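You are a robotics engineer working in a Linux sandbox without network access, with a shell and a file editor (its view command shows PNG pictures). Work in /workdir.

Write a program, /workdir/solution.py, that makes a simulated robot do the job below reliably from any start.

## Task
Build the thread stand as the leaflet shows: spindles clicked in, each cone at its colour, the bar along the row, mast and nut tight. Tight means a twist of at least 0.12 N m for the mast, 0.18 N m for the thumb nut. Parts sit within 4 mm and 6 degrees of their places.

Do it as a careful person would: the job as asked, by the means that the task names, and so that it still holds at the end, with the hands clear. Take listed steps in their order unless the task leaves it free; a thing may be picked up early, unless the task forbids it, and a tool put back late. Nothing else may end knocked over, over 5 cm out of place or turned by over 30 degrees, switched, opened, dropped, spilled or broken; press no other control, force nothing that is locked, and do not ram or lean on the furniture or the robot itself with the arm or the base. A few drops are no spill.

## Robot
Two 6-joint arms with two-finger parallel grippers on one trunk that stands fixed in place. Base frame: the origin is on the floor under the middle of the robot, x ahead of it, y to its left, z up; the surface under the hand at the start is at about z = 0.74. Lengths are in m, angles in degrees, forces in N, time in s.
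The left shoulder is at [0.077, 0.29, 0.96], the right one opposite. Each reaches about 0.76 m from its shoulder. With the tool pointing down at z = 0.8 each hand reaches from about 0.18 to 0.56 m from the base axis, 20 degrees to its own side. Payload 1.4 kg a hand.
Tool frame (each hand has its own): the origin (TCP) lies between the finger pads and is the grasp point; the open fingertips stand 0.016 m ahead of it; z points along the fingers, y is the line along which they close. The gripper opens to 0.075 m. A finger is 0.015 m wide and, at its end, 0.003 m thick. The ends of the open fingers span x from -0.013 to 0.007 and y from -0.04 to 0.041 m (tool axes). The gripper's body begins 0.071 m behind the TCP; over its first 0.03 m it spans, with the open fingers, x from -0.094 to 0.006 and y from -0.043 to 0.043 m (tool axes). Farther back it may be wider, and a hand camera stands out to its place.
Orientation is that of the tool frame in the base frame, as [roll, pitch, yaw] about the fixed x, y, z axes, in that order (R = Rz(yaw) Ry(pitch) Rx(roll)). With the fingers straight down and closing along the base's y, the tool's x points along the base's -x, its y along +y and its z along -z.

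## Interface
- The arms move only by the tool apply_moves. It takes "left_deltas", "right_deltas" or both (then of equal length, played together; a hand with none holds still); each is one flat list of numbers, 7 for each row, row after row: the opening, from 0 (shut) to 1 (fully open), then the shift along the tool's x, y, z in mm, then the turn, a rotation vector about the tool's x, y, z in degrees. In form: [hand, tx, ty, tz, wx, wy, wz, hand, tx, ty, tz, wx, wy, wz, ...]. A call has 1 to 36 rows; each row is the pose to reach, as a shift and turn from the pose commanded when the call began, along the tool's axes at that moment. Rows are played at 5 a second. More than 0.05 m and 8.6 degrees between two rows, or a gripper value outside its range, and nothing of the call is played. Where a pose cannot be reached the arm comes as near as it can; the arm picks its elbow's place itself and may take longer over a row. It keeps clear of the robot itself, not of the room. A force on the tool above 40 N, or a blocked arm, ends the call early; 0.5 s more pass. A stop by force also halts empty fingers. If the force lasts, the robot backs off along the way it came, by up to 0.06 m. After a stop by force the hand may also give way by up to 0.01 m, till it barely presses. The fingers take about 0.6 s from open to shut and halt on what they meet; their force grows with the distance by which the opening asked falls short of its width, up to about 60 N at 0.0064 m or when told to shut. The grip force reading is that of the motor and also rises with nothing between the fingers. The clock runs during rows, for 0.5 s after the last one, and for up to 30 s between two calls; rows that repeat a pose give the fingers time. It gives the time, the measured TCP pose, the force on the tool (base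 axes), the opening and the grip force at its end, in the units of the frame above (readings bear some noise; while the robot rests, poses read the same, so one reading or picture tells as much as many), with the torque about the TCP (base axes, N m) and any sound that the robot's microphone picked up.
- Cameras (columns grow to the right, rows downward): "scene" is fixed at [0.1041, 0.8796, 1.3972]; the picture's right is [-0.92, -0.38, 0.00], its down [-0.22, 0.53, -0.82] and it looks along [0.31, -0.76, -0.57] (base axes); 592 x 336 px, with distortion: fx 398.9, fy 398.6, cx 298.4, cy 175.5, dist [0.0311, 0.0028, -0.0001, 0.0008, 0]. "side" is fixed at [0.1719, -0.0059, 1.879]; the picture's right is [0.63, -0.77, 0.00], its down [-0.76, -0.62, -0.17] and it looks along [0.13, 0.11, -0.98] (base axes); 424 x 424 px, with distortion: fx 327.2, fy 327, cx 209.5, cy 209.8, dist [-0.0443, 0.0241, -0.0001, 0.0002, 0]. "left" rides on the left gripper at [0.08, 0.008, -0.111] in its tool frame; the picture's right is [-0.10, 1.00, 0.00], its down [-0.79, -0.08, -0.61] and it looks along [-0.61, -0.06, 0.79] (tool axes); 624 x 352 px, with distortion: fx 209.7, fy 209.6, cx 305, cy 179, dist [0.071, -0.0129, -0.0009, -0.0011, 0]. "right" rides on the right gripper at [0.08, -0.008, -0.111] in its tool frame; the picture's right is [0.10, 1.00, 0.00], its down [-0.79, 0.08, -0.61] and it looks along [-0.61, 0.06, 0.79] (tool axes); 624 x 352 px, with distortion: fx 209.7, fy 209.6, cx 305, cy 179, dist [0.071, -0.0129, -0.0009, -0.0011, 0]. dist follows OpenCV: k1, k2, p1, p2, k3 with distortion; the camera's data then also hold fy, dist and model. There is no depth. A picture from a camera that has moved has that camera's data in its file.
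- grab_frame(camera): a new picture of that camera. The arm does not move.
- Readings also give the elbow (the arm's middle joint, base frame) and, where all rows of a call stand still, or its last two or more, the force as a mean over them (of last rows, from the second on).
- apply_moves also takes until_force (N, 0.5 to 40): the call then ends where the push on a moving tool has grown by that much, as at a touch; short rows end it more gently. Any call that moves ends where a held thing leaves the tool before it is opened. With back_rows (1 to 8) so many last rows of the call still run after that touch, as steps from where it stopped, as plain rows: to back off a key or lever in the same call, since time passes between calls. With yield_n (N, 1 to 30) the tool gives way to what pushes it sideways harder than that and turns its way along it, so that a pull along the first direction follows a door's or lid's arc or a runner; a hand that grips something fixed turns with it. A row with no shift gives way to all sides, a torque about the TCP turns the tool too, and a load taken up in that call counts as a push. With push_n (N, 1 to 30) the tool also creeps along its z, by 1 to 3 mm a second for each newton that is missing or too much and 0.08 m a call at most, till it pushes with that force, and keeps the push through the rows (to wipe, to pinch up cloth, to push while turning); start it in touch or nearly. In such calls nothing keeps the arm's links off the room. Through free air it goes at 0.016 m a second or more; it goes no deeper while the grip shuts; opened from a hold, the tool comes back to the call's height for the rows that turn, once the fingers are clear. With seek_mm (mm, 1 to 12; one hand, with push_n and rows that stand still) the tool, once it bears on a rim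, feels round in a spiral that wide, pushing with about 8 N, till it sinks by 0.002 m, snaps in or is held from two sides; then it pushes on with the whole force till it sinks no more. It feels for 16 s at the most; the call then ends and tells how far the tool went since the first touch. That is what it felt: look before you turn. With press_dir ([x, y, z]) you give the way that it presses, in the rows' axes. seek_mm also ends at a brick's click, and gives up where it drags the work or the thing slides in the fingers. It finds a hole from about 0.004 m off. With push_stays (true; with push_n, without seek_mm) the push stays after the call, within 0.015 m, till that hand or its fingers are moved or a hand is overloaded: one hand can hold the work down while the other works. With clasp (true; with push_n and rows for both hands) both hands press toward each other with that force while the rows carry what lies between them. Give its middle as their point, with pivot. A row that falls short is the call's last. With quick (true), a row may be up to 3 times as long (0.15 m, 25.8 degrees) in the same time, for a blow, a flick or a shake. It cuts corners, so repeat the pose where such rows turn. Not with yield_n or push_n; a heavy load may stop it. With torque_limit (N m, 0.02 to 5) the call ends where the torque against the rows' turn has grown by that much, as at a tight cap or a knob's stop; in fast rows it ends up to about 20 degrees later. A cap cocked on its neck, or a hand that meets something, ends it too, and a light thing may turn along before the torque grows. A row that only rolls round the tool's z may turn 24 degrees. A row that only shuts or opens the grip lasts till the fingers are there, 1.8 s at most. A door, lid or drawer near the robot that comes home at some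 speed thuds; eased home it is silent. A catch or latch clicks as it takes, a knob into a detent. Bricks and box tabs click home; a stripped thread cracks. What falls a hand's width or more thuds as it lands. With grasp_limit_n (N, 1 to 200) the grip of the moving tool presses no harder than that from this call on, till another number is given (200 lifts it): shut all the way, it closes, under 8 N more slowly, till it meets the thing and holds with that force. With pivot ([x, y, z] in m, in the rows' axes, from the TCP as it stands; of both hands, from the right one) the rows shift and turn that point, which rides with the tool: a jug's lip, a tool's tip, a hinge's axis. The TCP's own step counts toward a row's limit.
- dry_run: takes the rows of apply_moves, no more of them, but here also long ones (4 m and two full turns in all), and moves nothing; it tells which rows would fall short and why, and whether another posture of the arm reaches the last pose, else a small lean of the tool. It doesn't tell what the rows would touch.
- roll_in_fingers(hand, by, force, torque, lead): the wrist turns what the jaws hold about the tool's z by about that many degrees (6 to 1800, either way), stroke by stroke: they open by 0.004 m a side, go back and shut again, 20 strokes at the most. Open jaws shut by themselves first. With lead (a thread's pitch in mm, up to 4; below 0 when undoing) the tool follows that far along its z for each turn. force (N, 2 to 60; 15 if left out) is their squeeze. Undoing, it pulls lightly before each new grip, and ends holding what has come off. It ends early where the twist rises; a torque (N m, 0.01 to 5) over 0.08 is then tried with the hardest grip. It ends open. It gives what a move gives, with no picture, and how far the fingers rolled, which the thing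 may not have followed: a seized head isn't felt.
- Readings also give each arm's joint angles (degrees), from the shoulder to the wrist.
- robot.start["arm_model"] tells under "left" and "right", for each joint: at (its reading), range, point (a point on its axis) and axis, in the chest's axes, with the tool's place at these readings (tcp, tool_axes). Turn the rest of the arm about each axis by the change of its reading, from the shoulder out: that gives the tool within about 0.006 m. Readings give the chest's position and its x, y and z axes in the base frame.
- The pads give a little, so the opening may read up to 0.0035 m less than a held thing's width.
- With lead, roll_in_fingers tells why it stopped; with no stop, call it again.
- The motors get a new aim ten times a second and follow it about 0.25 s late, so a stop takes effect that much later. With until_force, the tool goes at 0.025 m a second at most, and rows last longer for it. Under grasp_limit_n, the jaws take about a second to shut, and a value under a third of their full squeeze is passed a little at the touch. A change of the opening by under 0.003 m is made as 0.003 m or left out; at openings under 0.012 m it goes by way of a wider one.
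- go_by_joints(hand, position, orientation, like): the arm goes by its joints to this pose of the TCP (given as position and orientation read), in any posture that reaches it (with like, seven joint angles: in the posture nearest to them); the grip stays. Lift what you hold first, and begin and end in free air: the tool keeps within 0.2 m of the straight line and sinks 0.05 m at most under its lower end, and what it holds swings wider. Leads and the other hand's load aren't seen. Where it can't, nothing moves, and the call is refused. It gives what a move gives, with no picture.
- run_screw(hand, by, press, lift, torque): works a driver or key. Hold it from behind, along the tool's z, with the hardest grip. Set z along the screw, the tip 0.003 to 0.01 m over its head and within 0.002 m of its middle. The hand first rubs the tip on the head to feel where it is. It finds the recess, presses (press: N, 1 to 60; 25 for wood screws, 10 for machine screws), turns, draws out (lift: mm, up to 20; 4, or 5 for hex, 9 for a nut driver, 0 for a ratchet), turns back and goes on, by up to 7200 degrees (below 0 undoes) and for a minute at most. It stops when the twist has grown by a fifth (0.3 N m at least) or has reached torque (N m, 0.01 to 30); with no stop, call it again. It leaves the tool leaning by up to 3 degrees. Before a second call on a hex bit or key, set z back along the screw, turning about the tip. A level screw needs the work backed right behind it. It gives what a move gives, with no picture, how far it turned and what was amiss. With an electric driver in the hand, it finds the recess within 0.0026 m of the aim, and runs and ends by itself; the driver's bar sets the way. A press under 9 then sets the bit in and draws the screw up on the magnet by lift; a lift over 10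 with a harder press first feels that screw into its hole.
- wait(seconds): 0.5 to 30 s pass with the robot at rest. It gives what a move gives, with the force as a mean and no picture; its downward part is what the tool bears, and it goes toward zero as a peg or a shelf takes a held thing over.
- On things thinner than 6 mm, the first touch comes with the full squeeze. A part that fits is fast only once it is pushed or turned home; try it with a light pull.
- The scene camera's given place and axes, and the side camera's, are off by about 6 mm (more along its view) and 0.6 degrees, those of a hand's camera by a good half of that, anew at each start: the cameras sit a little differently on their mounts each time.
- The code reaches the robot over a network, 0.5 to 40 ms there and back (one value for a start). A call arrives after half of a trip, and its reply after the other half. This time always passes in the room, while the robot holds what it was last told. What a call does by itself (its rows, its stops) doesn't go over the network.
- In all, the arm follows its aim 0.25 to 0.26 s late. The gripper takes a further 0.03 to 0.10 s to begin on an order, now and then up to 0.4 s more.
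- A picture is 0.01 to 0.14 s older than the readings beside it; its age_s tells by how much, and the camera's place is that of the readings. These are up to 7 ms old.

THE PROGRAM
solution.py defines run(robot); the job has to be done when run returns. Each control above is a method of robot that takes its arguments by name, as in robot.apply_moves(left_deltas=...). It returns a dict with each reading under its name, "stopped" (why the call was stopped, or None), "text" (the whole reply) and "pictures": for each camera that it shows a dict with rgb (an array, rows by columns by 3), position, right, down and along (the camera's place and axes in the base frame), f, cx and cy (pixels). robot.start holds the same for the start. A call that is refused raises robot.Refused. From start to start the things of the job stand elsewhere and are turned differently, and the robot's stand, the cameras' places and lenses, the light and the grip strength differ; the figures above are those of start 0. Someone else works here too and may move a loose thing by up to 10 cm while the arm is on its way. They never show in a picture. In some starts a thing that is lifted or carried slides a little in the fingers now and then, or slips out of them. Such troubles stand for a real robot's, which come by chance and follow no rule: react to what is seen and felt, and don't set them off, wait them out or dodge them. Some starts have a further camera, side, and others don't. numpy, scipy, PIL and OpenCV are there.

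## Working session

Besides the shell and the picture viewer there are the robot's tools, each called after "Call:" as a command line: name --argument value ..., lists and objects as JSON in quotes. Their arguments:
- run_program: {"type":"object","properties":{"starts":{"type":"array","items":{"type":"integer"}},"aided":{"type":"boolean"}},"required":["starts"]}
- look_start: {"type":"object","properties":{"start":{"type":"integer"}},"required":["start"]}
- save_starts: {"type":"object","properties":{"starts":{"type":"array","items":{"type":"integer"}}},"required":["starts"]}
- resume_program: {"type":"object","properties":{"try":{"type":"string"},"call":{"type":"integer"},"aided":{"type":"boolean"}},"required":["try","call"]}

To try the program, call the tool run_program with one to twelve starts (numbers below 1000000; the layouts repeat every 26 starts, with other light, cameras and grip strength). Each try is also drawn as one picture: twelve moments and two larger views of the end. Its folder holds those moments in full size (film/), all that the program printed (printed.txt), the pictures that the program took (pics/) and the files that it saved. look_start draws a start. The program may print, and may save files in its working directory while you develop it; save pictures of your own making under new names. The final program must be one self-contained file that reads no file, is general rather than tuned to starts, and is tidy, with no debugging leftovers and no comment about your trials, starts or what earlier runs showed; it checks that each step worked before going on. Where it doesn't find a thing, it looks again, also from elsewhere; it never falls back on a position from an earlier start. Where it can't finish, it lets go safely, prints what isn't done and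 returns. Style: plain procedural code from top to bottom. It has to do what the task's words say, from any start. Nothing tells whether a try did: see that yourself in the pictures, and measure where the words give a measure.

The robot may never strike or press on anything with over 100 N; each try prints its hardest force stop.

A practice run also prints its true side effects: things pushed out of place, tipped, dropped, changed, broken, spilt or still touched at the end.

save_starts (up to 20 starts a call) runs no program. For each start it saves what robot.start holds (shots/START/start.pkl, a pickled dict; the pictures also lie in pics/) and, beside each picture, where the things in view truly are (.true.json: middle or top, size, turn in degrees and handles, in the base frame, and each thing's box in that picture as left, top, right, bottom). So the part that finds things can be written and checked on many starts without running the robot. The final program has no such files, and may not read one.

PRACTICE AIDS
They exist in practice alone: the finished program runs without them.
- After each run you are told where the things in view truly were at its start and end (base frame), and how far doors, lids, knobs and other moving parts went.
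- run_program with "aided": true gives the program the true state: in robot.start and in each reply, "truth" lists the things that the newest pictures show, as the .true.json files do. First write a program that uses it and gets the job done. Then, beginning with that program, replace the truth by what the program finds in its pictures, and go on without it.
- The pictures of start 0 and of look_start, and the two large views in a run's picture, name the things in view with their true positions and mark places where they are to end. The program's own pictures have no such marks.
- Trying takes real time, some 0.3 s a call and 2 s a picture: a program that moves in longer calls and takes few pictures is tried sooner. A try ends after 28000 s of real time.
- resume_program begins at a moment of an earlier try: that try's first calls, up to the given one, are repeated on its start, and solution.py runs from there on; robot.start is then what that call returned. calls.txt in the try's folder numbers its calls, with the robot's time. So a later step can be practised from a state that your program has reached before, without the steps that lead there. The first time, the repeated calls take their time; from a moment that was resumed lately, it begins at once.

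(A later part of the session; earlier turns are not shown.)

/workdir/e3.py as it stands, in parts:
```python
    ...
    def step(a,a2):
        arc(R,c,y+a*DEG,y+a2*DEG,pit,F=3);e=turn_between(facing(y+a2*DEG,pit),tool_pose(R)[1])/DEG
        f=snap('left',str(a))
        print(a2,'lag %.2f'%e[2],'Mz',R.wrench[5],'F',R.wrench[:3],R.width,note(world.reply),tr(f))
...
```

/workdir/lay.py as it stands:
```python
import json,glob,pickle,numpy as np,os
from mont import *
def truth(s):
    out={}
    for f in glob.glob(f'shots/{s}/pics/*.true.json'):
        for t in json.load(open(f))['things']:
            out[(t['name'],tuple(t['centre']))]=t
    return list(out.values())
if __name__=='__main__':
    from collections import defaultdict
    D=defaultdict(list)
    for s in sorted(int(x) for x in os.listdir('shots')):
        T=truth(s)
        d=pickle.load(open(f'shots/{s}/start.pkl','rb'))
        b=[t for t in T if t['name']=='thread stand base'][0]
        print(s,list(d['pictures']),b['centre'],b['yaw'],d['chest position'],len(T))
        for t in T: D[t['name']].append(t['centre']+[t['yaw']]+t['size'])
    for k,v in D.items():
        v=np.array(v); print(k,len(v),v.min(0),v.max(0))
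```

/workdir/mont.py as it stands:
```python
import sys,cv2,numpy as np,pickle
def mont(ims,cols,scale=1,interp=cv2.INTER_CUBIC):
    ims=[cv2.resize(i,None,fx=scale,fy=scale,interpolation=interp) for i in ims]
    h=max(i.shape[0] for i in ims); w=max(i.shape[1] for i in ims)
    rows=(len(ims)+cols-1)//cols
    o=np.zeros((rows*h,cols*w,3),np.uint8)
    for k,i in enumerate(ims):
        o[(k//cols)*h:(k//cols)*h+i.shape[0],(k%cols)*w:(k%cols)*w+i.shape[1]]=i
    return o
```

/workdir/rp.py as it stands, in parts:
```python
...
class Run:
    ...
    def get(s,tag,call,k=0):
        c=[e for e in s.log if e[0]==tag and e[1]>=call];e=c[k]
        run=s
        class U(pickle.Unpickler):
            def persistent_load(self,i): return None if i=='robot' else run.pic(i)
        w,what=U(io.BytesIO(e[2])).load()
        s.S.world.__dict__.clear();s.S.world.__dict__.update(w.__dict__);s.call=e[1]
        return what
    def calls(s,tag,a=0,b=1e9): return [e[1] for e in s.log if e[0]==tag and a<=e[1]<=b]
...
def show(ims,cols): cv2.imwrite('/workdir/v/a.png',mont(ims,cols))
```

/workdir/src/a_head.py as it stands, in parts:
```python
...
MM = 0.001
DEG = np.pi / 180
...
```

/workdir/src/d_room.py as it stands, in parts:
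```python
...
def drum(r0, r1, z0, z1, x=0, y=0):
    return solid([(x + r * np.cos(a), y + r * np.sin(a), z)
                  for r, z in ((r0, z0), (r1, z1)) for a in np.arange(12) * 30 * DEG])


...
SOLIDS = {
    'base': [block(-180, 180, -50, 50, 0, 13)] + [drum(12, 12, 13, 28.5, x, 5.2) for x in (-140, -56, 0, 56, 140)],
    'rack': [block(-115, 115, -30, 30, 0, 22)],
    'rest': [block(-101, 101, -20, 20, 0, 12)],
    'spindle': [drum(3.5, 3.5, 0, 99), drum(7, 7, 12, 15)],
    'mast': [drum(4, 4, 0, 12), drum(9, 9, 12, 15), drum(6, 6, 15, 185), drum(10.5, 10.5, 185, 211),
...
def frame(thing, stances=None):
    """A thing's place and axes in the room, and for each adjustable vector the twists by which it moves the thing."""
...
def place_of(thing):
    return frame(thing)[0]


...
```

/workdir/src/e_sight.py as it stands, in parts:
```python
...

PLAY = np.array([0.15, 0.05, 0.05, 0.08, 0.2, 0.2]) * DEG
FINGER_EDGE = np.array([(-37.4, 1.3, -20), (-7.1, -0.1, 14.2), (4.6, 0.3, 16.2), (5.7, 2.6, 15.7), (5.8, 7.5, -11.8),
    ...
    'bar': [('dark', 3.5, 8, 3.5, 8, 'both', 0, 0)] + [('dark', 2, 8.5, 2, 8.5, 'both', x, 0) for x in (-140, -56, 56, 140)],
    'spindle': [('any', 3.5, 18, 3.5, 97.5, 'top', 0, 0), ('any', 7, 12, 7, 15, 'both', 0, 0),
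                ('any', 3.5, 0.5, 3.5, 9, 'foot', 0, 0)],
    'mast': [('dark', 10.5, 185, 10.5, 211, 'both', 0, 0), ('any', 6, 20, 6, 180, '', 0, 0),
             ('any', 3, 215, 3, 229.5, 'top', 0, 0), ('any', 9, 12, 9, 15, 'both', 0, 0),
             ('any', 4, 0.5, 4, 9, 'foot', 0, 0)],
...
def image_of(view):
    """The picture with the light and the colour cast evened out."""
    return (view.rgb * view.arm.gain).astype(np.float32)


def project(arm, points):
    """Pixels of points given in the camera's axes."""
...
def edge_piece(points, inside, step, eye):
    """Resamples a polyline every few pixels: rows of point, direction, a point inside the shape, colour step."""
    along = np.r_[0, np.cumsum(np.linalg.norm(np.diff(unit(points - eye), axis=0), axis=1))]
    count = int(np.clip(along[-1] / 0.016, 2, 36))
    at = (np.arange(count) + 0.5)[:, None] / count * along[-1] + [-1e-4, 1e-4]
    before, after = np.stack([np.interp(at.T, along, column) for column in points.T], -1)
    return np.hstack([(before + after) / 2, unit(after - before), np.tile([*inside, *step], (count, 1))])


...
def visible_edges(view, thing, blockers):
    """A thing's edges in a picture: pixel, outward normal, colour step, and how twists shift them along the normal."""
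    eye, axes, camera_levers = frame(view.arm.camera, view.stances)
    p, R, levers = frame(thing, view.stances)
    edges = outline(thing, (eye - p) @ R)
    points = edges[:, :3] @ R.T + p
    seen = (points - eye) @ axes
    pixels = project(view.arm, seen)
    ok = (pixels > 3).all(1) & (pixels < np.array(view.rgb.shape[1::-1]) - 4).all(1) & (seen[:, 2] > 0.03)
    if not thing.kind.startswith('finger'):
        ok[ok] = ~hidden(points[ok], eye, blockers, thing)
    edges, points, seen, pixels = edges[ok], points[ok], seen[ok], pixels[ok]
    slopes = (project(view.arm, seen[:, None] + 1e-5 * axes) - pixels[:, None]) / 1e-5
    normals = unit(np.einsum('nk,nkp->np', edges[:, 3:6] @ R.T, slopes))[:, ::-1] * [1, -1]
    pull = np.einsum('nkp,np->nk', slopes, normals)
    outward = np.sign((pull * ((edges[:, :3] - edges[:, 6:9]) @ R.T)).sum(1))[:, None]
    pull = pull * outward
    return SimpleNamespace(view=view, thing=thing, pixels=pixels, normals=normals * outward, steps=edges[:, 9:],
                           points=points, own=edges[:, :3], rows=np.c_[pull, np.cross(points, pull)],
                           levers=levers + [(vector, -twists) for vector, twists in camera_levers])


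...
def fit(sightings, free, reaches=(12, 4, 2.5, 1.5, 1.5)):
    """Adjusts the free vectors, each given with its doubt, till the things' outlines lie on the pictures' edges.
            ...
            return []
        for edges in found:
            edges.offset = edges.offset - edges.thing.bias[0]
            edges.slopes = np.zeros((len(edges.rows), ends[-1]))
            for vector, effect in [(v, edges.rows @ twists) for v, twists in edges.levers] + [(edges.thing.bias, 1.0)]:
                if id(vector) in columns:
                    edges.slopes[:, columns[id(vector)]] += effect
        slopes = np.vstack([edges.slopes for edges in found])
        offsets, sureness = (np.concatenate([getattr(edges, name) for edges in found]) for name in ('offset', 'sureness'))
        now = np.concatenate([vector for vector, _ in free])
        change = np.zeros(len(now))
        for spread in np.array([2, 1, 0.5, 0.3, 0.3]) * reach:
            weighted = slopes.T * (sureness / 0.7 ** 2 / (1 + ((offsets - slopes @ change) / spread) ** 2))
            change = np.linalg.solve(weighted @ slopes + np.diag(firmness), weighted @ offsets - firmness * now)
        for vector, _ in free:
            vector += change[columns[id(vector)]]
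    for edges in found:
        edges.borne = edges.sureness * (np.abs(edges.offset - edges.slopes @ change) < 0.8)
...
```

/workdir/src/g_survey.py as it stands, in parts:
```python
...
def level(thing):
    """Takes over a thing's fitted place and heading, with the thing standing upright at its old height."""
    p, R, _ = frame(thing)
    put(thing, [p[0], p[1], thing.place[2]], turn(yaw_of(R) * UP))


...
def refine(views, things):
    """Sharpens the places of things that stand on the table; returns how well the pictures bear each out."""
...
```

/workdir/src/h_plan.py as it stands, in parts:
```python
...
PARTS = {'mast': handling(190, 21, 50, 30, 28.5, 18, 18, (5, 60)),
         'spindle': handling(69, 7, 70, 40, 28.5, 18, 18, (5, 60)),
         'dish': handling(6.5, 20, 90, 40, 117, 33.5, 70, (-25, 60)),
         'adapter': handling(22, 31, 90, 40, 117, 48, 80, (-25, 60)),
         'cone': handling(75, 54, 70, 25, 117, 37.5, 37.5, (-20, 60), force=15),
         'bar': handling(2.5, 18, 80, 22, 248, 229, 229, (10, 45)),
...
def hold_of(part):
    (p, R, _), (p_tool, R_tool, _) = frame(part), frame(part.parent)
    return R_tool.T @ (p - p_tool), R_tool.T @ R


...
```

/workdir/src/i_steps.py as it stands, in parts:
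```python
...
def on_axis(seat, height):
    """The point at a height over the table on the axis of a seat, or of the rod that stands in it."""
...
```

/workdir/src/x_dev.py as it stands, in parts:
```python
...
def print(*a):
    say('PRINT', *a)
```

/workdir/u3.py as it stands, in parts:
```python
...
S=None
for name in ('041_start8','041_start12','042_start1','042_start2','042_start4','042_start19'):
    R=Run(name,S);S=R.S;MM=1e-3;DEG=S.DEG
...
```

View /workdir/v/a.png

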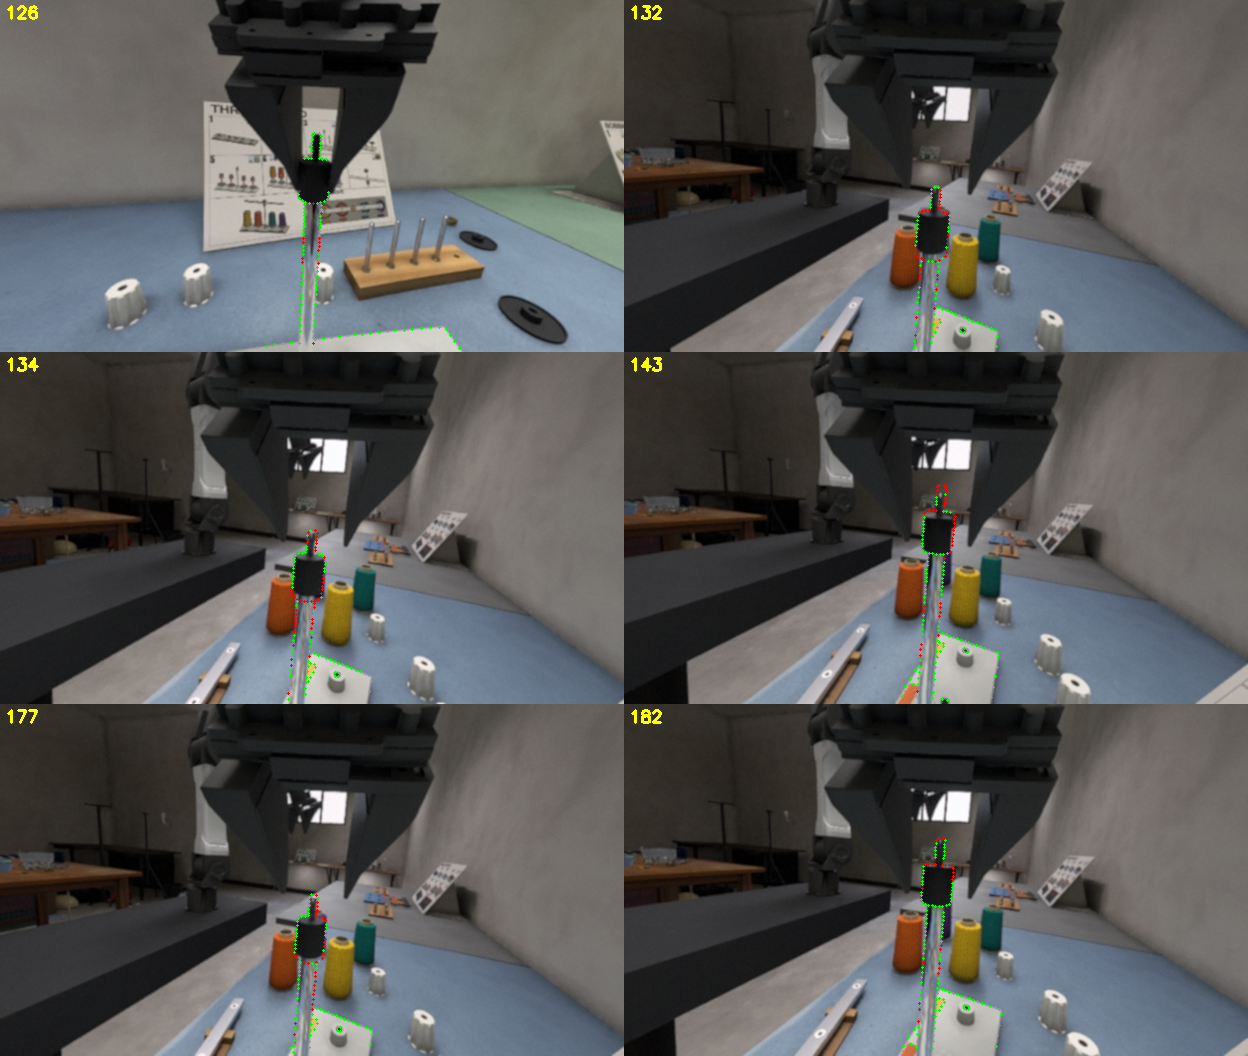

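```bash
cd /workdir; cat > u5.py <<'EOF'
from rp import *
R=Run('042_start1');S=R.S;ims=[];MM=1e-3
def marks(v,p,Rr,rings,half=(22,28),s=7,text=''):
    eye,axes,_=S.frame(v.arm.camera,v.stances);u=S.project(v.arm,(p+Rr@[0,0,0.01]-eye)@axes)
    im=(S.image_of(v)*190).clip(0,255).astype('u1')[...,::-1];x,y=int(u[0]-half[0]),int(u[1]-half[1])
    x=max(x,0);y=max(y,0)
    im=cv2.resize(im[y:y+2*half[1],x:x+2*half[0]],None,fx=s,fy=s,interpolation=cv2.INTER_CUBIC);im2=im.copy()
    for (r,z),c in zip(rings,[(0,255,0),(0,0,255),(255,0,0),(0,255,255)]):
        a=np.arange(0,360,20)*S.DEG;P=p+np.c_[r*np.cos(a),r*np.sin(a),0*a+z]*MM@Rr.T
        for w in S.project(v.arm,(P-eye)@axes): cv2.circle(im2,tuple(int(round(t)) for t in (w-[x,y]+.5)*s-.5),1,c,-1)
    im=im[::-1,::-1].copy();cv2.putText(im,text,(5,18),0,0.55,(0,255,255),2)
    return [im,im2[::-1,::-1]]
for c in (275,421,678,751):
    sg,free,reaches=R.get('fit',c);found=S.fit(sg,free,reaches)
    sp=[t for t in sg[-1][1] if t.kind=='spindle'][-1]
    if c>600: sp.slack[:]=0
    p,Rr,_=S.frame(sp)
    for v,_ in (sg[-2:] if c<600 else sg[-1:]): ims+=marks(v,p,Rr,[(7,12),(7,15),(3.5,0)],text='%d %s'%(c,v.arm.name))
show(ims,4)
EOF
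python3 u5.py
```

```text
(no output)
```

View /workdir/v/a.png

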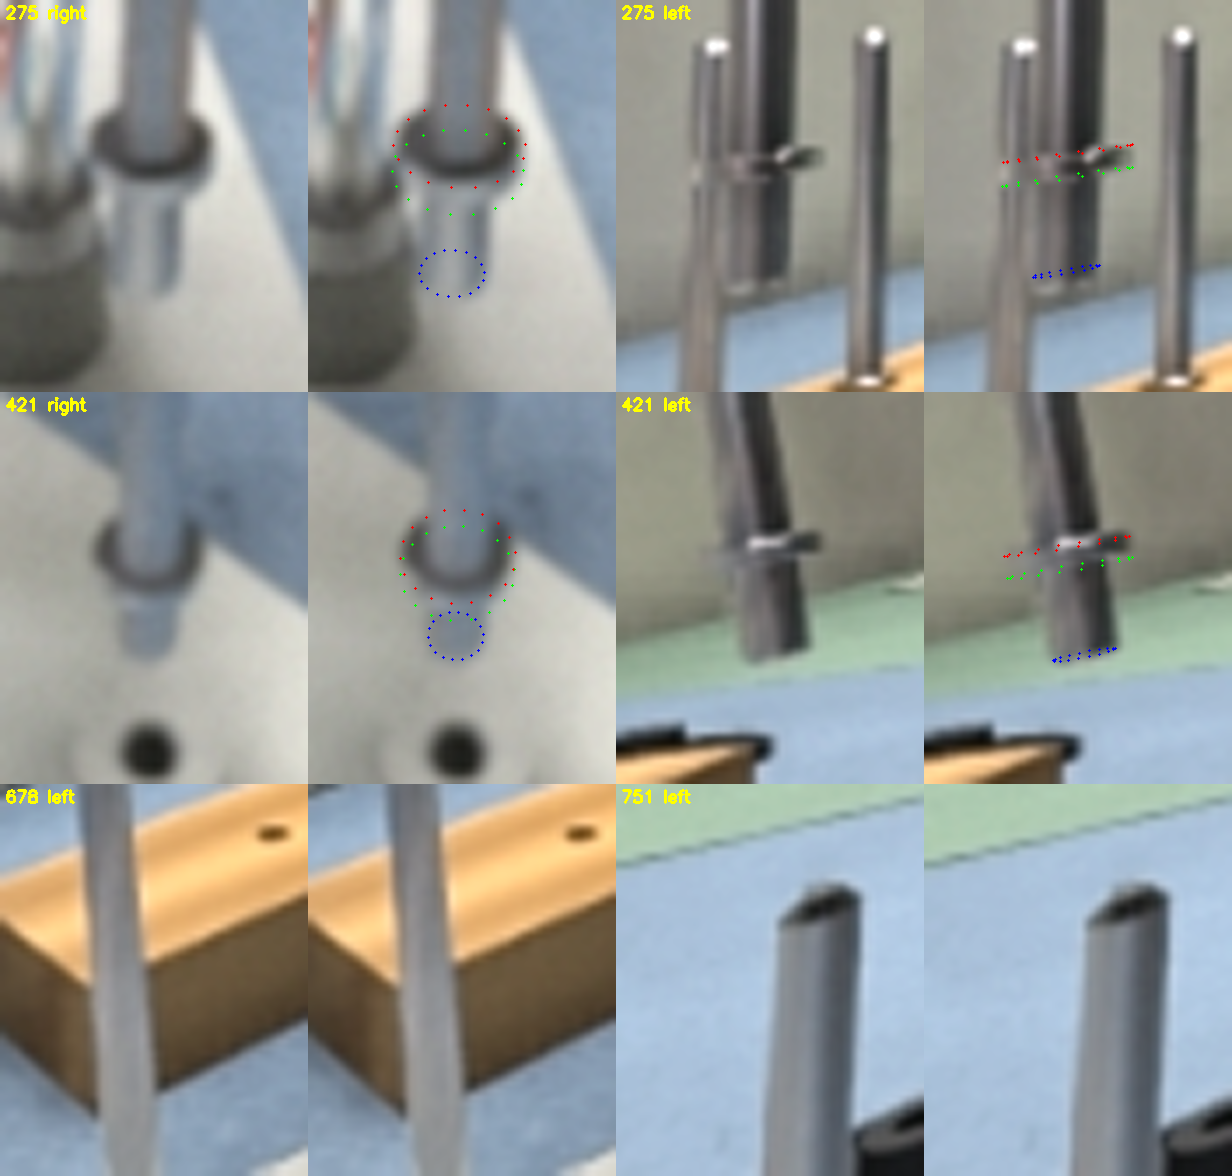

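```bash
cd /workdir; python3 - <<'EOF'
import re
p='src/e_sight.py';s=open(p).read()
s=s.replace('''    """Resamples a polyline every few pixels: rows of point, direction, a point inside the shape, colour step."""''','''    """Resamples a polyline every few pixels: rows of point, direction, a point inside the shape, colour step, weight."""''')
s=s.replace("np.tile([*inside, *step], (count, 1))])","np.tile([*inside, *step, 1 / (1 + SHARED * count)], (count, 1))])")
s=s.replace("steps=edges[:, 9:],\n                           points=points, own=edges[:, :3], rows=","steps=edges[:, 9:12],\n                           weights=edges[:, 12], rows=")
s=s.replace("""        offsets, sureness = (np.concatenate([getattr(edges, name) for edges in found]) for name in ('offset', 'sureness'))
""","""        offsets = np.concatenate([edges.offset for edges in found])
        sureness = np.concatenate([edges.sureness * edges.weights for edges in found])
""")
s=s.replace("PLAY = np.array([0.15","SHARED = 0.1\nPLAY = np.array([0.15")
open(p,'w').write(s)
EOF
cat > u6.py <<'EOF'
from rp import *
R=Run('042_start1');S=R.S;MM=1e-3;DEG=S.DEG
seqs={'mast':(83,117),'s1':(275,295),'s2':(329,390),'s3':(421,477),'s4':(504,578),'s4b':(623,653),'d1':(678,689),'d2':(714,725),'d3':(751,763),'d4':(785,810)}
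old=dict(S.ROUNDS)
new=dict(old);new['spindle']=[('any',3.5,18,3.5,96.5,'top',0,0),('any',6.3,15,6.3,15,'both',0,0),('any',3.6,0.3,3.6,10,'foot',0,0)]
new['mast']=old['mast'][:3]+[('any',9,15,9,15,'both',0,0),old['mast'][4]]
S.SOLIDS['spindle'][1]=S.drum(6.3,6.3,13,15)
def test(name,rounds,shared,held,verbose=False):
    S.ROUNDS=rounds;S.SHARED=shared;print('==',name)
    for k,(a,b) in seqs.items():
        out=[];sl=np.zeros(6)
        for c in R.calls('fit',a,b):
            sg,free,reaches=R.get('fit',c);part=sg[-1][1][-1];part.slack[:]=sl
            for t in sg[-1][1][1:-1]:t.slack[:]=0
            free=[(v,held if v is part.slack else d) for v,d in free]
            f=S.fit(sg,free,reaches);sl=part.slack.copy()
            way=S.on_axis(part.seat,S.PARTS[part.kind].rim)-S.place_of(part)
            foot=S.hold_of(part)[0]
            out.append(np.r_[part.R.T@foot*1e3,sl[4]/DEG])
            if verbose:print('    ',c,way*1e3,sl[:3]*1e3,sl[3:]/DEG)
        out=np.array(out);print('  %4s n%2d'%(k,len(out)),'sd',out.std(0),'last',sl[:3]*1e3,sl[3:5]/DEG)
H0=np.array([2*MM,.4*MM,3*MM,.6*DEG,2*DEG,.7*DEG]);H1=H0.copy();H1[2]=1.3*MM
test('old',old,0,H0);test('new',new,0,H1);test('new shared',new,0.1,H1)
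EOF
export OMP_NUM_THREADS=1 OPENBLAS_NUM_THREADS=1; time python3 u6.py
```

```text
== old
  mast n10 sd [0.89 0.31 0.1  0.25] last [-1.48 -0.1   0.68] [-0.25 -1.42]
    s1 n 7 sd [0.37 0.05 0.64 0.37] last [-1.02 -0.14  0.39] [ 0.05 -1.1 ]
    s2 n18 sd [0.3  0.06 0.41 0.18] last [-2.47  0.01  0.62] [ 0.11 -1.04]
    s3 n15 sd [0.35 0.15 1.39 0.41] last [ 0.76 -0.25  1.58] [-0.06  2.15]
    s4 n17 sd [0.39 0.43 2.16 0.33] last [ 2.19 -0.12  2.92] [-0.35  1.86]
   s4b n 7 sd [0.55 0.62 0.85 0.37] last [ 1.97 -0.13 -0.12] [-0.01  2.05]
    d1 n 4 sd [0.3  0.04 0.12 0.08] last [ 1.14  0.04 -0.16] [-0.74  2.01]
    d2 n 4 sd [0.13 0.1  0.09 0.12] last [ 0.91 -0.02 -0.31] [ 0.03 -0.99]
    d3 n 4 sd [0.29 0.02 0.18 0.03] last [ 1.32  0.14 -0.53] [-0.81  0.21]
    d4 n 7 sd [0.64 0.06 0.27 0.07] last [ 0.68  0.07 -0.04] [-0.49  0.57]
== new
  mast n10 sd [0.96 0.32 0.33 0.3 ] last [-2.3  -0.16  0.98] [-0.25 -1.78]
    s1 n 7 sd [0.28 0.14 0.1  0.37] last [-0.95 -0.18 -0.34] [ 0.3  -1.22]
    s2 n18 sd [0.28 0.04 0.11 0.21] last [-2.62 -0.01  0.43] [ 0.22 -0.98]
    s3 n15 sd [0.26 0.06 0.47 0.27] last [ 0.68 -0.31  1.02] [0.13 1.73]
    s4 n17 sd [0.37 0.21 0.21 0.31] last [ 2.24 -0.12 -0.49] [0.04 2.8 ]
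   s4b n 7 sd [0.34 0.35 0.25 0.42] last [ 1.75 -0.13 -0.28] [-0.24  1.78]
    d1 n 4 sd [0.3  0.04 0.1  0.09] last [ 1.2   0.04 -0.18] [-0.73  2.  ]
    d2 n 4 sd [0.04 0.09 0.07 0.14] last [ 0.66 -0.03 -0.2 ] [ 0.11 -0.99]
    d3 n 4 sd [0.28 0.05 0.2  0.08] last [ 1.28  0.15 -0.51] [-0.83  0.18]
    d4 n 7 sd [0.6  0.06 0.26 0.09] last [ 0.65  0.07 -0.03] [-0.48  0.6 ]
== new shared
  mast n10 sd [0.93 0.36 0.22 0.28] last [-1.59 -0.07  0.74] [-0.3  -1.66]
    s1 n 7 sd [0.27 0.2  0.11 0.29] last [-0.97 -0.08 -0.24] [ 0.34 -0.99]
    s2 n18 sd [0.32 0.06 0.14 0.24] last [-2.55  0.01  0.43] [ 0.26 -1.01]
    s3 n15 sd [0.2  0.07 0.35 0.28] last [ 0.22 -0.17  0.8 ] [0.07 1.12]
    s4 n17 sd [0.38 0.18 0.17 0.32] last [ 1.96 -0.08 -0.55] [0.04 2.53]
   s4b n 7 sd [0.54 0.25 0.16 0.58] last [ 1.18 -0.14 -0.54] [-0.09  0.87]
    d1 n 4 sd [0.17 0.02 0.06 0.05] last [ 0.7  -0.01  0.03] [-0.58  1.94]
    d2 n 4 sd [0.14 0.05 0.08 0.1 ] last [ 0.11  0.   -0.  ] [ 0.13 -0.8 ]
    d3 n 4 sd [0.29 0.05 0.25 0.04] last [ 0.75  0.09 -0.12] [-0.7   0.43]
    d4 n 7 sd [0.41 0.04 0.17 0.07] last [0.07 0.06 0.17] [-0.49  0.62]
real	0m53.348s
user	0m52.412s
sys	0m0.874s
```

```bash
cd /workdir; python3 - <<'EOF'
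p='src/e_sight.py';s=open(p).read()
s=s.replace("""    'spindle': [('any', 3.5, 18, 3.5, 97.5, 'top', 0, 0), ('any', 7, 12, 7, 15, 'both', 0, 0),
                ('any', 3.5, 0.5, 3.5, 9, 'foot', 0, 0)],""","""    'spindle': [('any', 3.5, 18, 3.5, 96.5, 'top', 0, 0), ('any', 6.3, 15, 6.3, 15, 'both', 0, 0),
                ('any', 3.6, 0.3, 3.6, 10, 'foot', 0, 0)],""")
s=s.replace("('any', 9, 12, 9, 15, 'both', 0, 0),","('any', 9, 15, 9, 15, 'both', 0, 0),")
open(p,'w').write(s)
p='src/d_room.py';s=open(p).read()
s=s.replace("drum(7, 7, 12, 15)]","drum(6.3, 6.3, 13, 15)]")
open(p,'w').write(s)
EOF
cat > u7.py <<'EOF'
from rp import *
import lay
S=None
for name in ('041_start8','041_start12','042_start1','042_start2','042_start4','042_start19'):
    R=Run(name,S);S=R.S;MM=1e-3;DEG=S.DEG;T=lay.truth(int(name.split('start')[1]))
    for sh in (0,0.1):
        S.SHARED=sh
        sg,free,reaches=R.get('fit',50);S.fit(sg,free,reaches);w=S.world;S.level(w.base)
        loose=[t for t in w.things if t.kind in('dish','adapter','cone','bar')]
        views=list({id(v):v for v,_ in sg}.values())
        cal=[(a.zero.copy(),a.shift.copy(),a.camera.slack.copy()) for a in w.arms];bp=w.base.place.copy(),w.base.R.copy()
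        views,=R.get('stock',50);w=S.world
        for a,c in zip(w.arms,cal):a.zero[:],a.shift[:],a.camera.slack[:]=c
        w.base.place,w.base.R=bp
        loose=[t for t in w.things if t.kind in('dish','adapter','cone','bar')]
        S.refine(views,[w.base]);S.refine(views,loose);E=[]
        for t in loose+[w.base]:
            p=S.place_of(t)[:2];d=[np.array(x['centre'][:2])-p for x in T if t.kind in x['name']];E.append(np.r_[p,min(d,key=np.linalg.norm)])
        E=np.array(E);A=np.zeros((2*len(E),3));A[::2,0]=1;A[1::2,1]=1;A[::2,2]=-E[:,1];A[1::2,2]=E[:,0]
        r=E[:,2:].ravel();r=r-A@np.linalg.lstsq(A,r,rcond=None)[0]
        print(name,sh,'rms %.2f max %.2f'%(r.std()*1e3,abs(r).max()*1e3),cal[0][0]/DEG,cal[1][0]/DEG)
EOF
export OMP_NUM_THREADS=1 OPENBLAS_NUM_THREADS=1; time python3 u7.py; cat > u8.py <<'EOF'
exec(open('u5.py').read().split('for c in (275')[0])
for name in ('042_start1','042_start2','042_start4'):
    R=Run(name,S);c=R.calls('fit',72)[0] if name!='042_start1' else 83
    c=[x for x in R.calls('fit',70) if len(R.get('fit',x)[0])==2 and R.get('fit',x)[0][0][0].arm is not R.get('fit',x)[0][1][0].arm][0] if 0 else {'042_start1':83,'042_start2':78,'042_start4':73}[name]
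    sg,free,reaches=R.get('fit',c);found=S.fit(sg,free,reaches)
    p,Rr,_=S.frame(sg[-1][1][-1])
    for v,_ in sg[-2:]: ims+=marks(v,p,Rr,[(9,12),(9,15),(4,0)],half=(17,20),s=9,text='%d %s'%(c,v.arm.name))
show(ims,4)
EOF
python3 u8.py
```

```text
041_start8 0 rms 0.66 max 1.45 [ 0.24 -1.36 -0.14 -1.23  1.28  0.44] [ 0.06 -0.85 -0.12 -1.48  1.07  1.16]
041_start8 0.1 rms 0.68 max 1.64 [ 0.24 -1.22 -0.19 -1.26  1.2   0.33] [-0.07 -0.84 -0.14 -1.35  0.93  1.11]
041_start12 0 rms 0.65 max 1.66 [ 0.03 -1.64  0.27 -1.26  0.02  0.57] [-0.39 -1.22  0.52 -0.79 -0.4  -2.04]
041_start12 0.1 rms 0.62 max 1.65 [ 0.09 -1.61  0.26 -1.28  0.01  0.59] [-0.37 -1.22  0.38 -0.6  -0.44 -1.96]
042_start1 0 rms 0.39 max 1.09 [ 1.8  -1.24 -0.48 -5.01 -0.63  1.13] [-1.93 -1.28  0.18  2.18 -0.38 -2.05]
042_start1 0.1 rms 0.45 max 1.27 [ 1.78 -1.17 -0.45 -5.08 -0.7   1.13] [-1.99 -1.16  0.21  2.12 -0.53 -2.21]
042_start2 0 rms 0.56 max 1.14 [-0.24 -1.42 -0.5  -0.21 -1.33 -0.11] [-0.13 -1.57  0.75 -1.48 -0.41 -2.2 ]
042_start2 0.1 rms 0.60 max 1.46 [-0.37 -1.27 -0.41 -0.32 -1.4  -0.18] [-0.21 -1.51  0.76 -1.51 -0.49 -2.33]
042_start4 0 rms 0.50 max 0.94 [ 0.52 -1.18 -0.58 -1.84  2.52 -4.17] [-0.74 -1.28  0.3  -0.15 -0.49  1.51]
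042_start4 0.1 rms 0.49 max 0.95 [ 0.44 -1.19 -0.79 -1.65  2.5  -4.27] [-0.81 -1.23  0.11 -0.05 -0.53  1.42]
042_start19 0 rms 0.58 max 1.24 [-1.15 -0.62 -0.42  1.67 -2.15  1.93] [ 1.14 -0.82 -0.23 -2.5   1.3  -0.77]
042_start19 0.1 rms 0.65 max 1.46 [-1.23 -0.47 -0.41  1.63 -2.18  1.94] [ 1.08 -0.7  -0.2  -2.6   1.23 -0.88]
real	0m51.758s
user	0m51.175s
sys	0m0.310s
```

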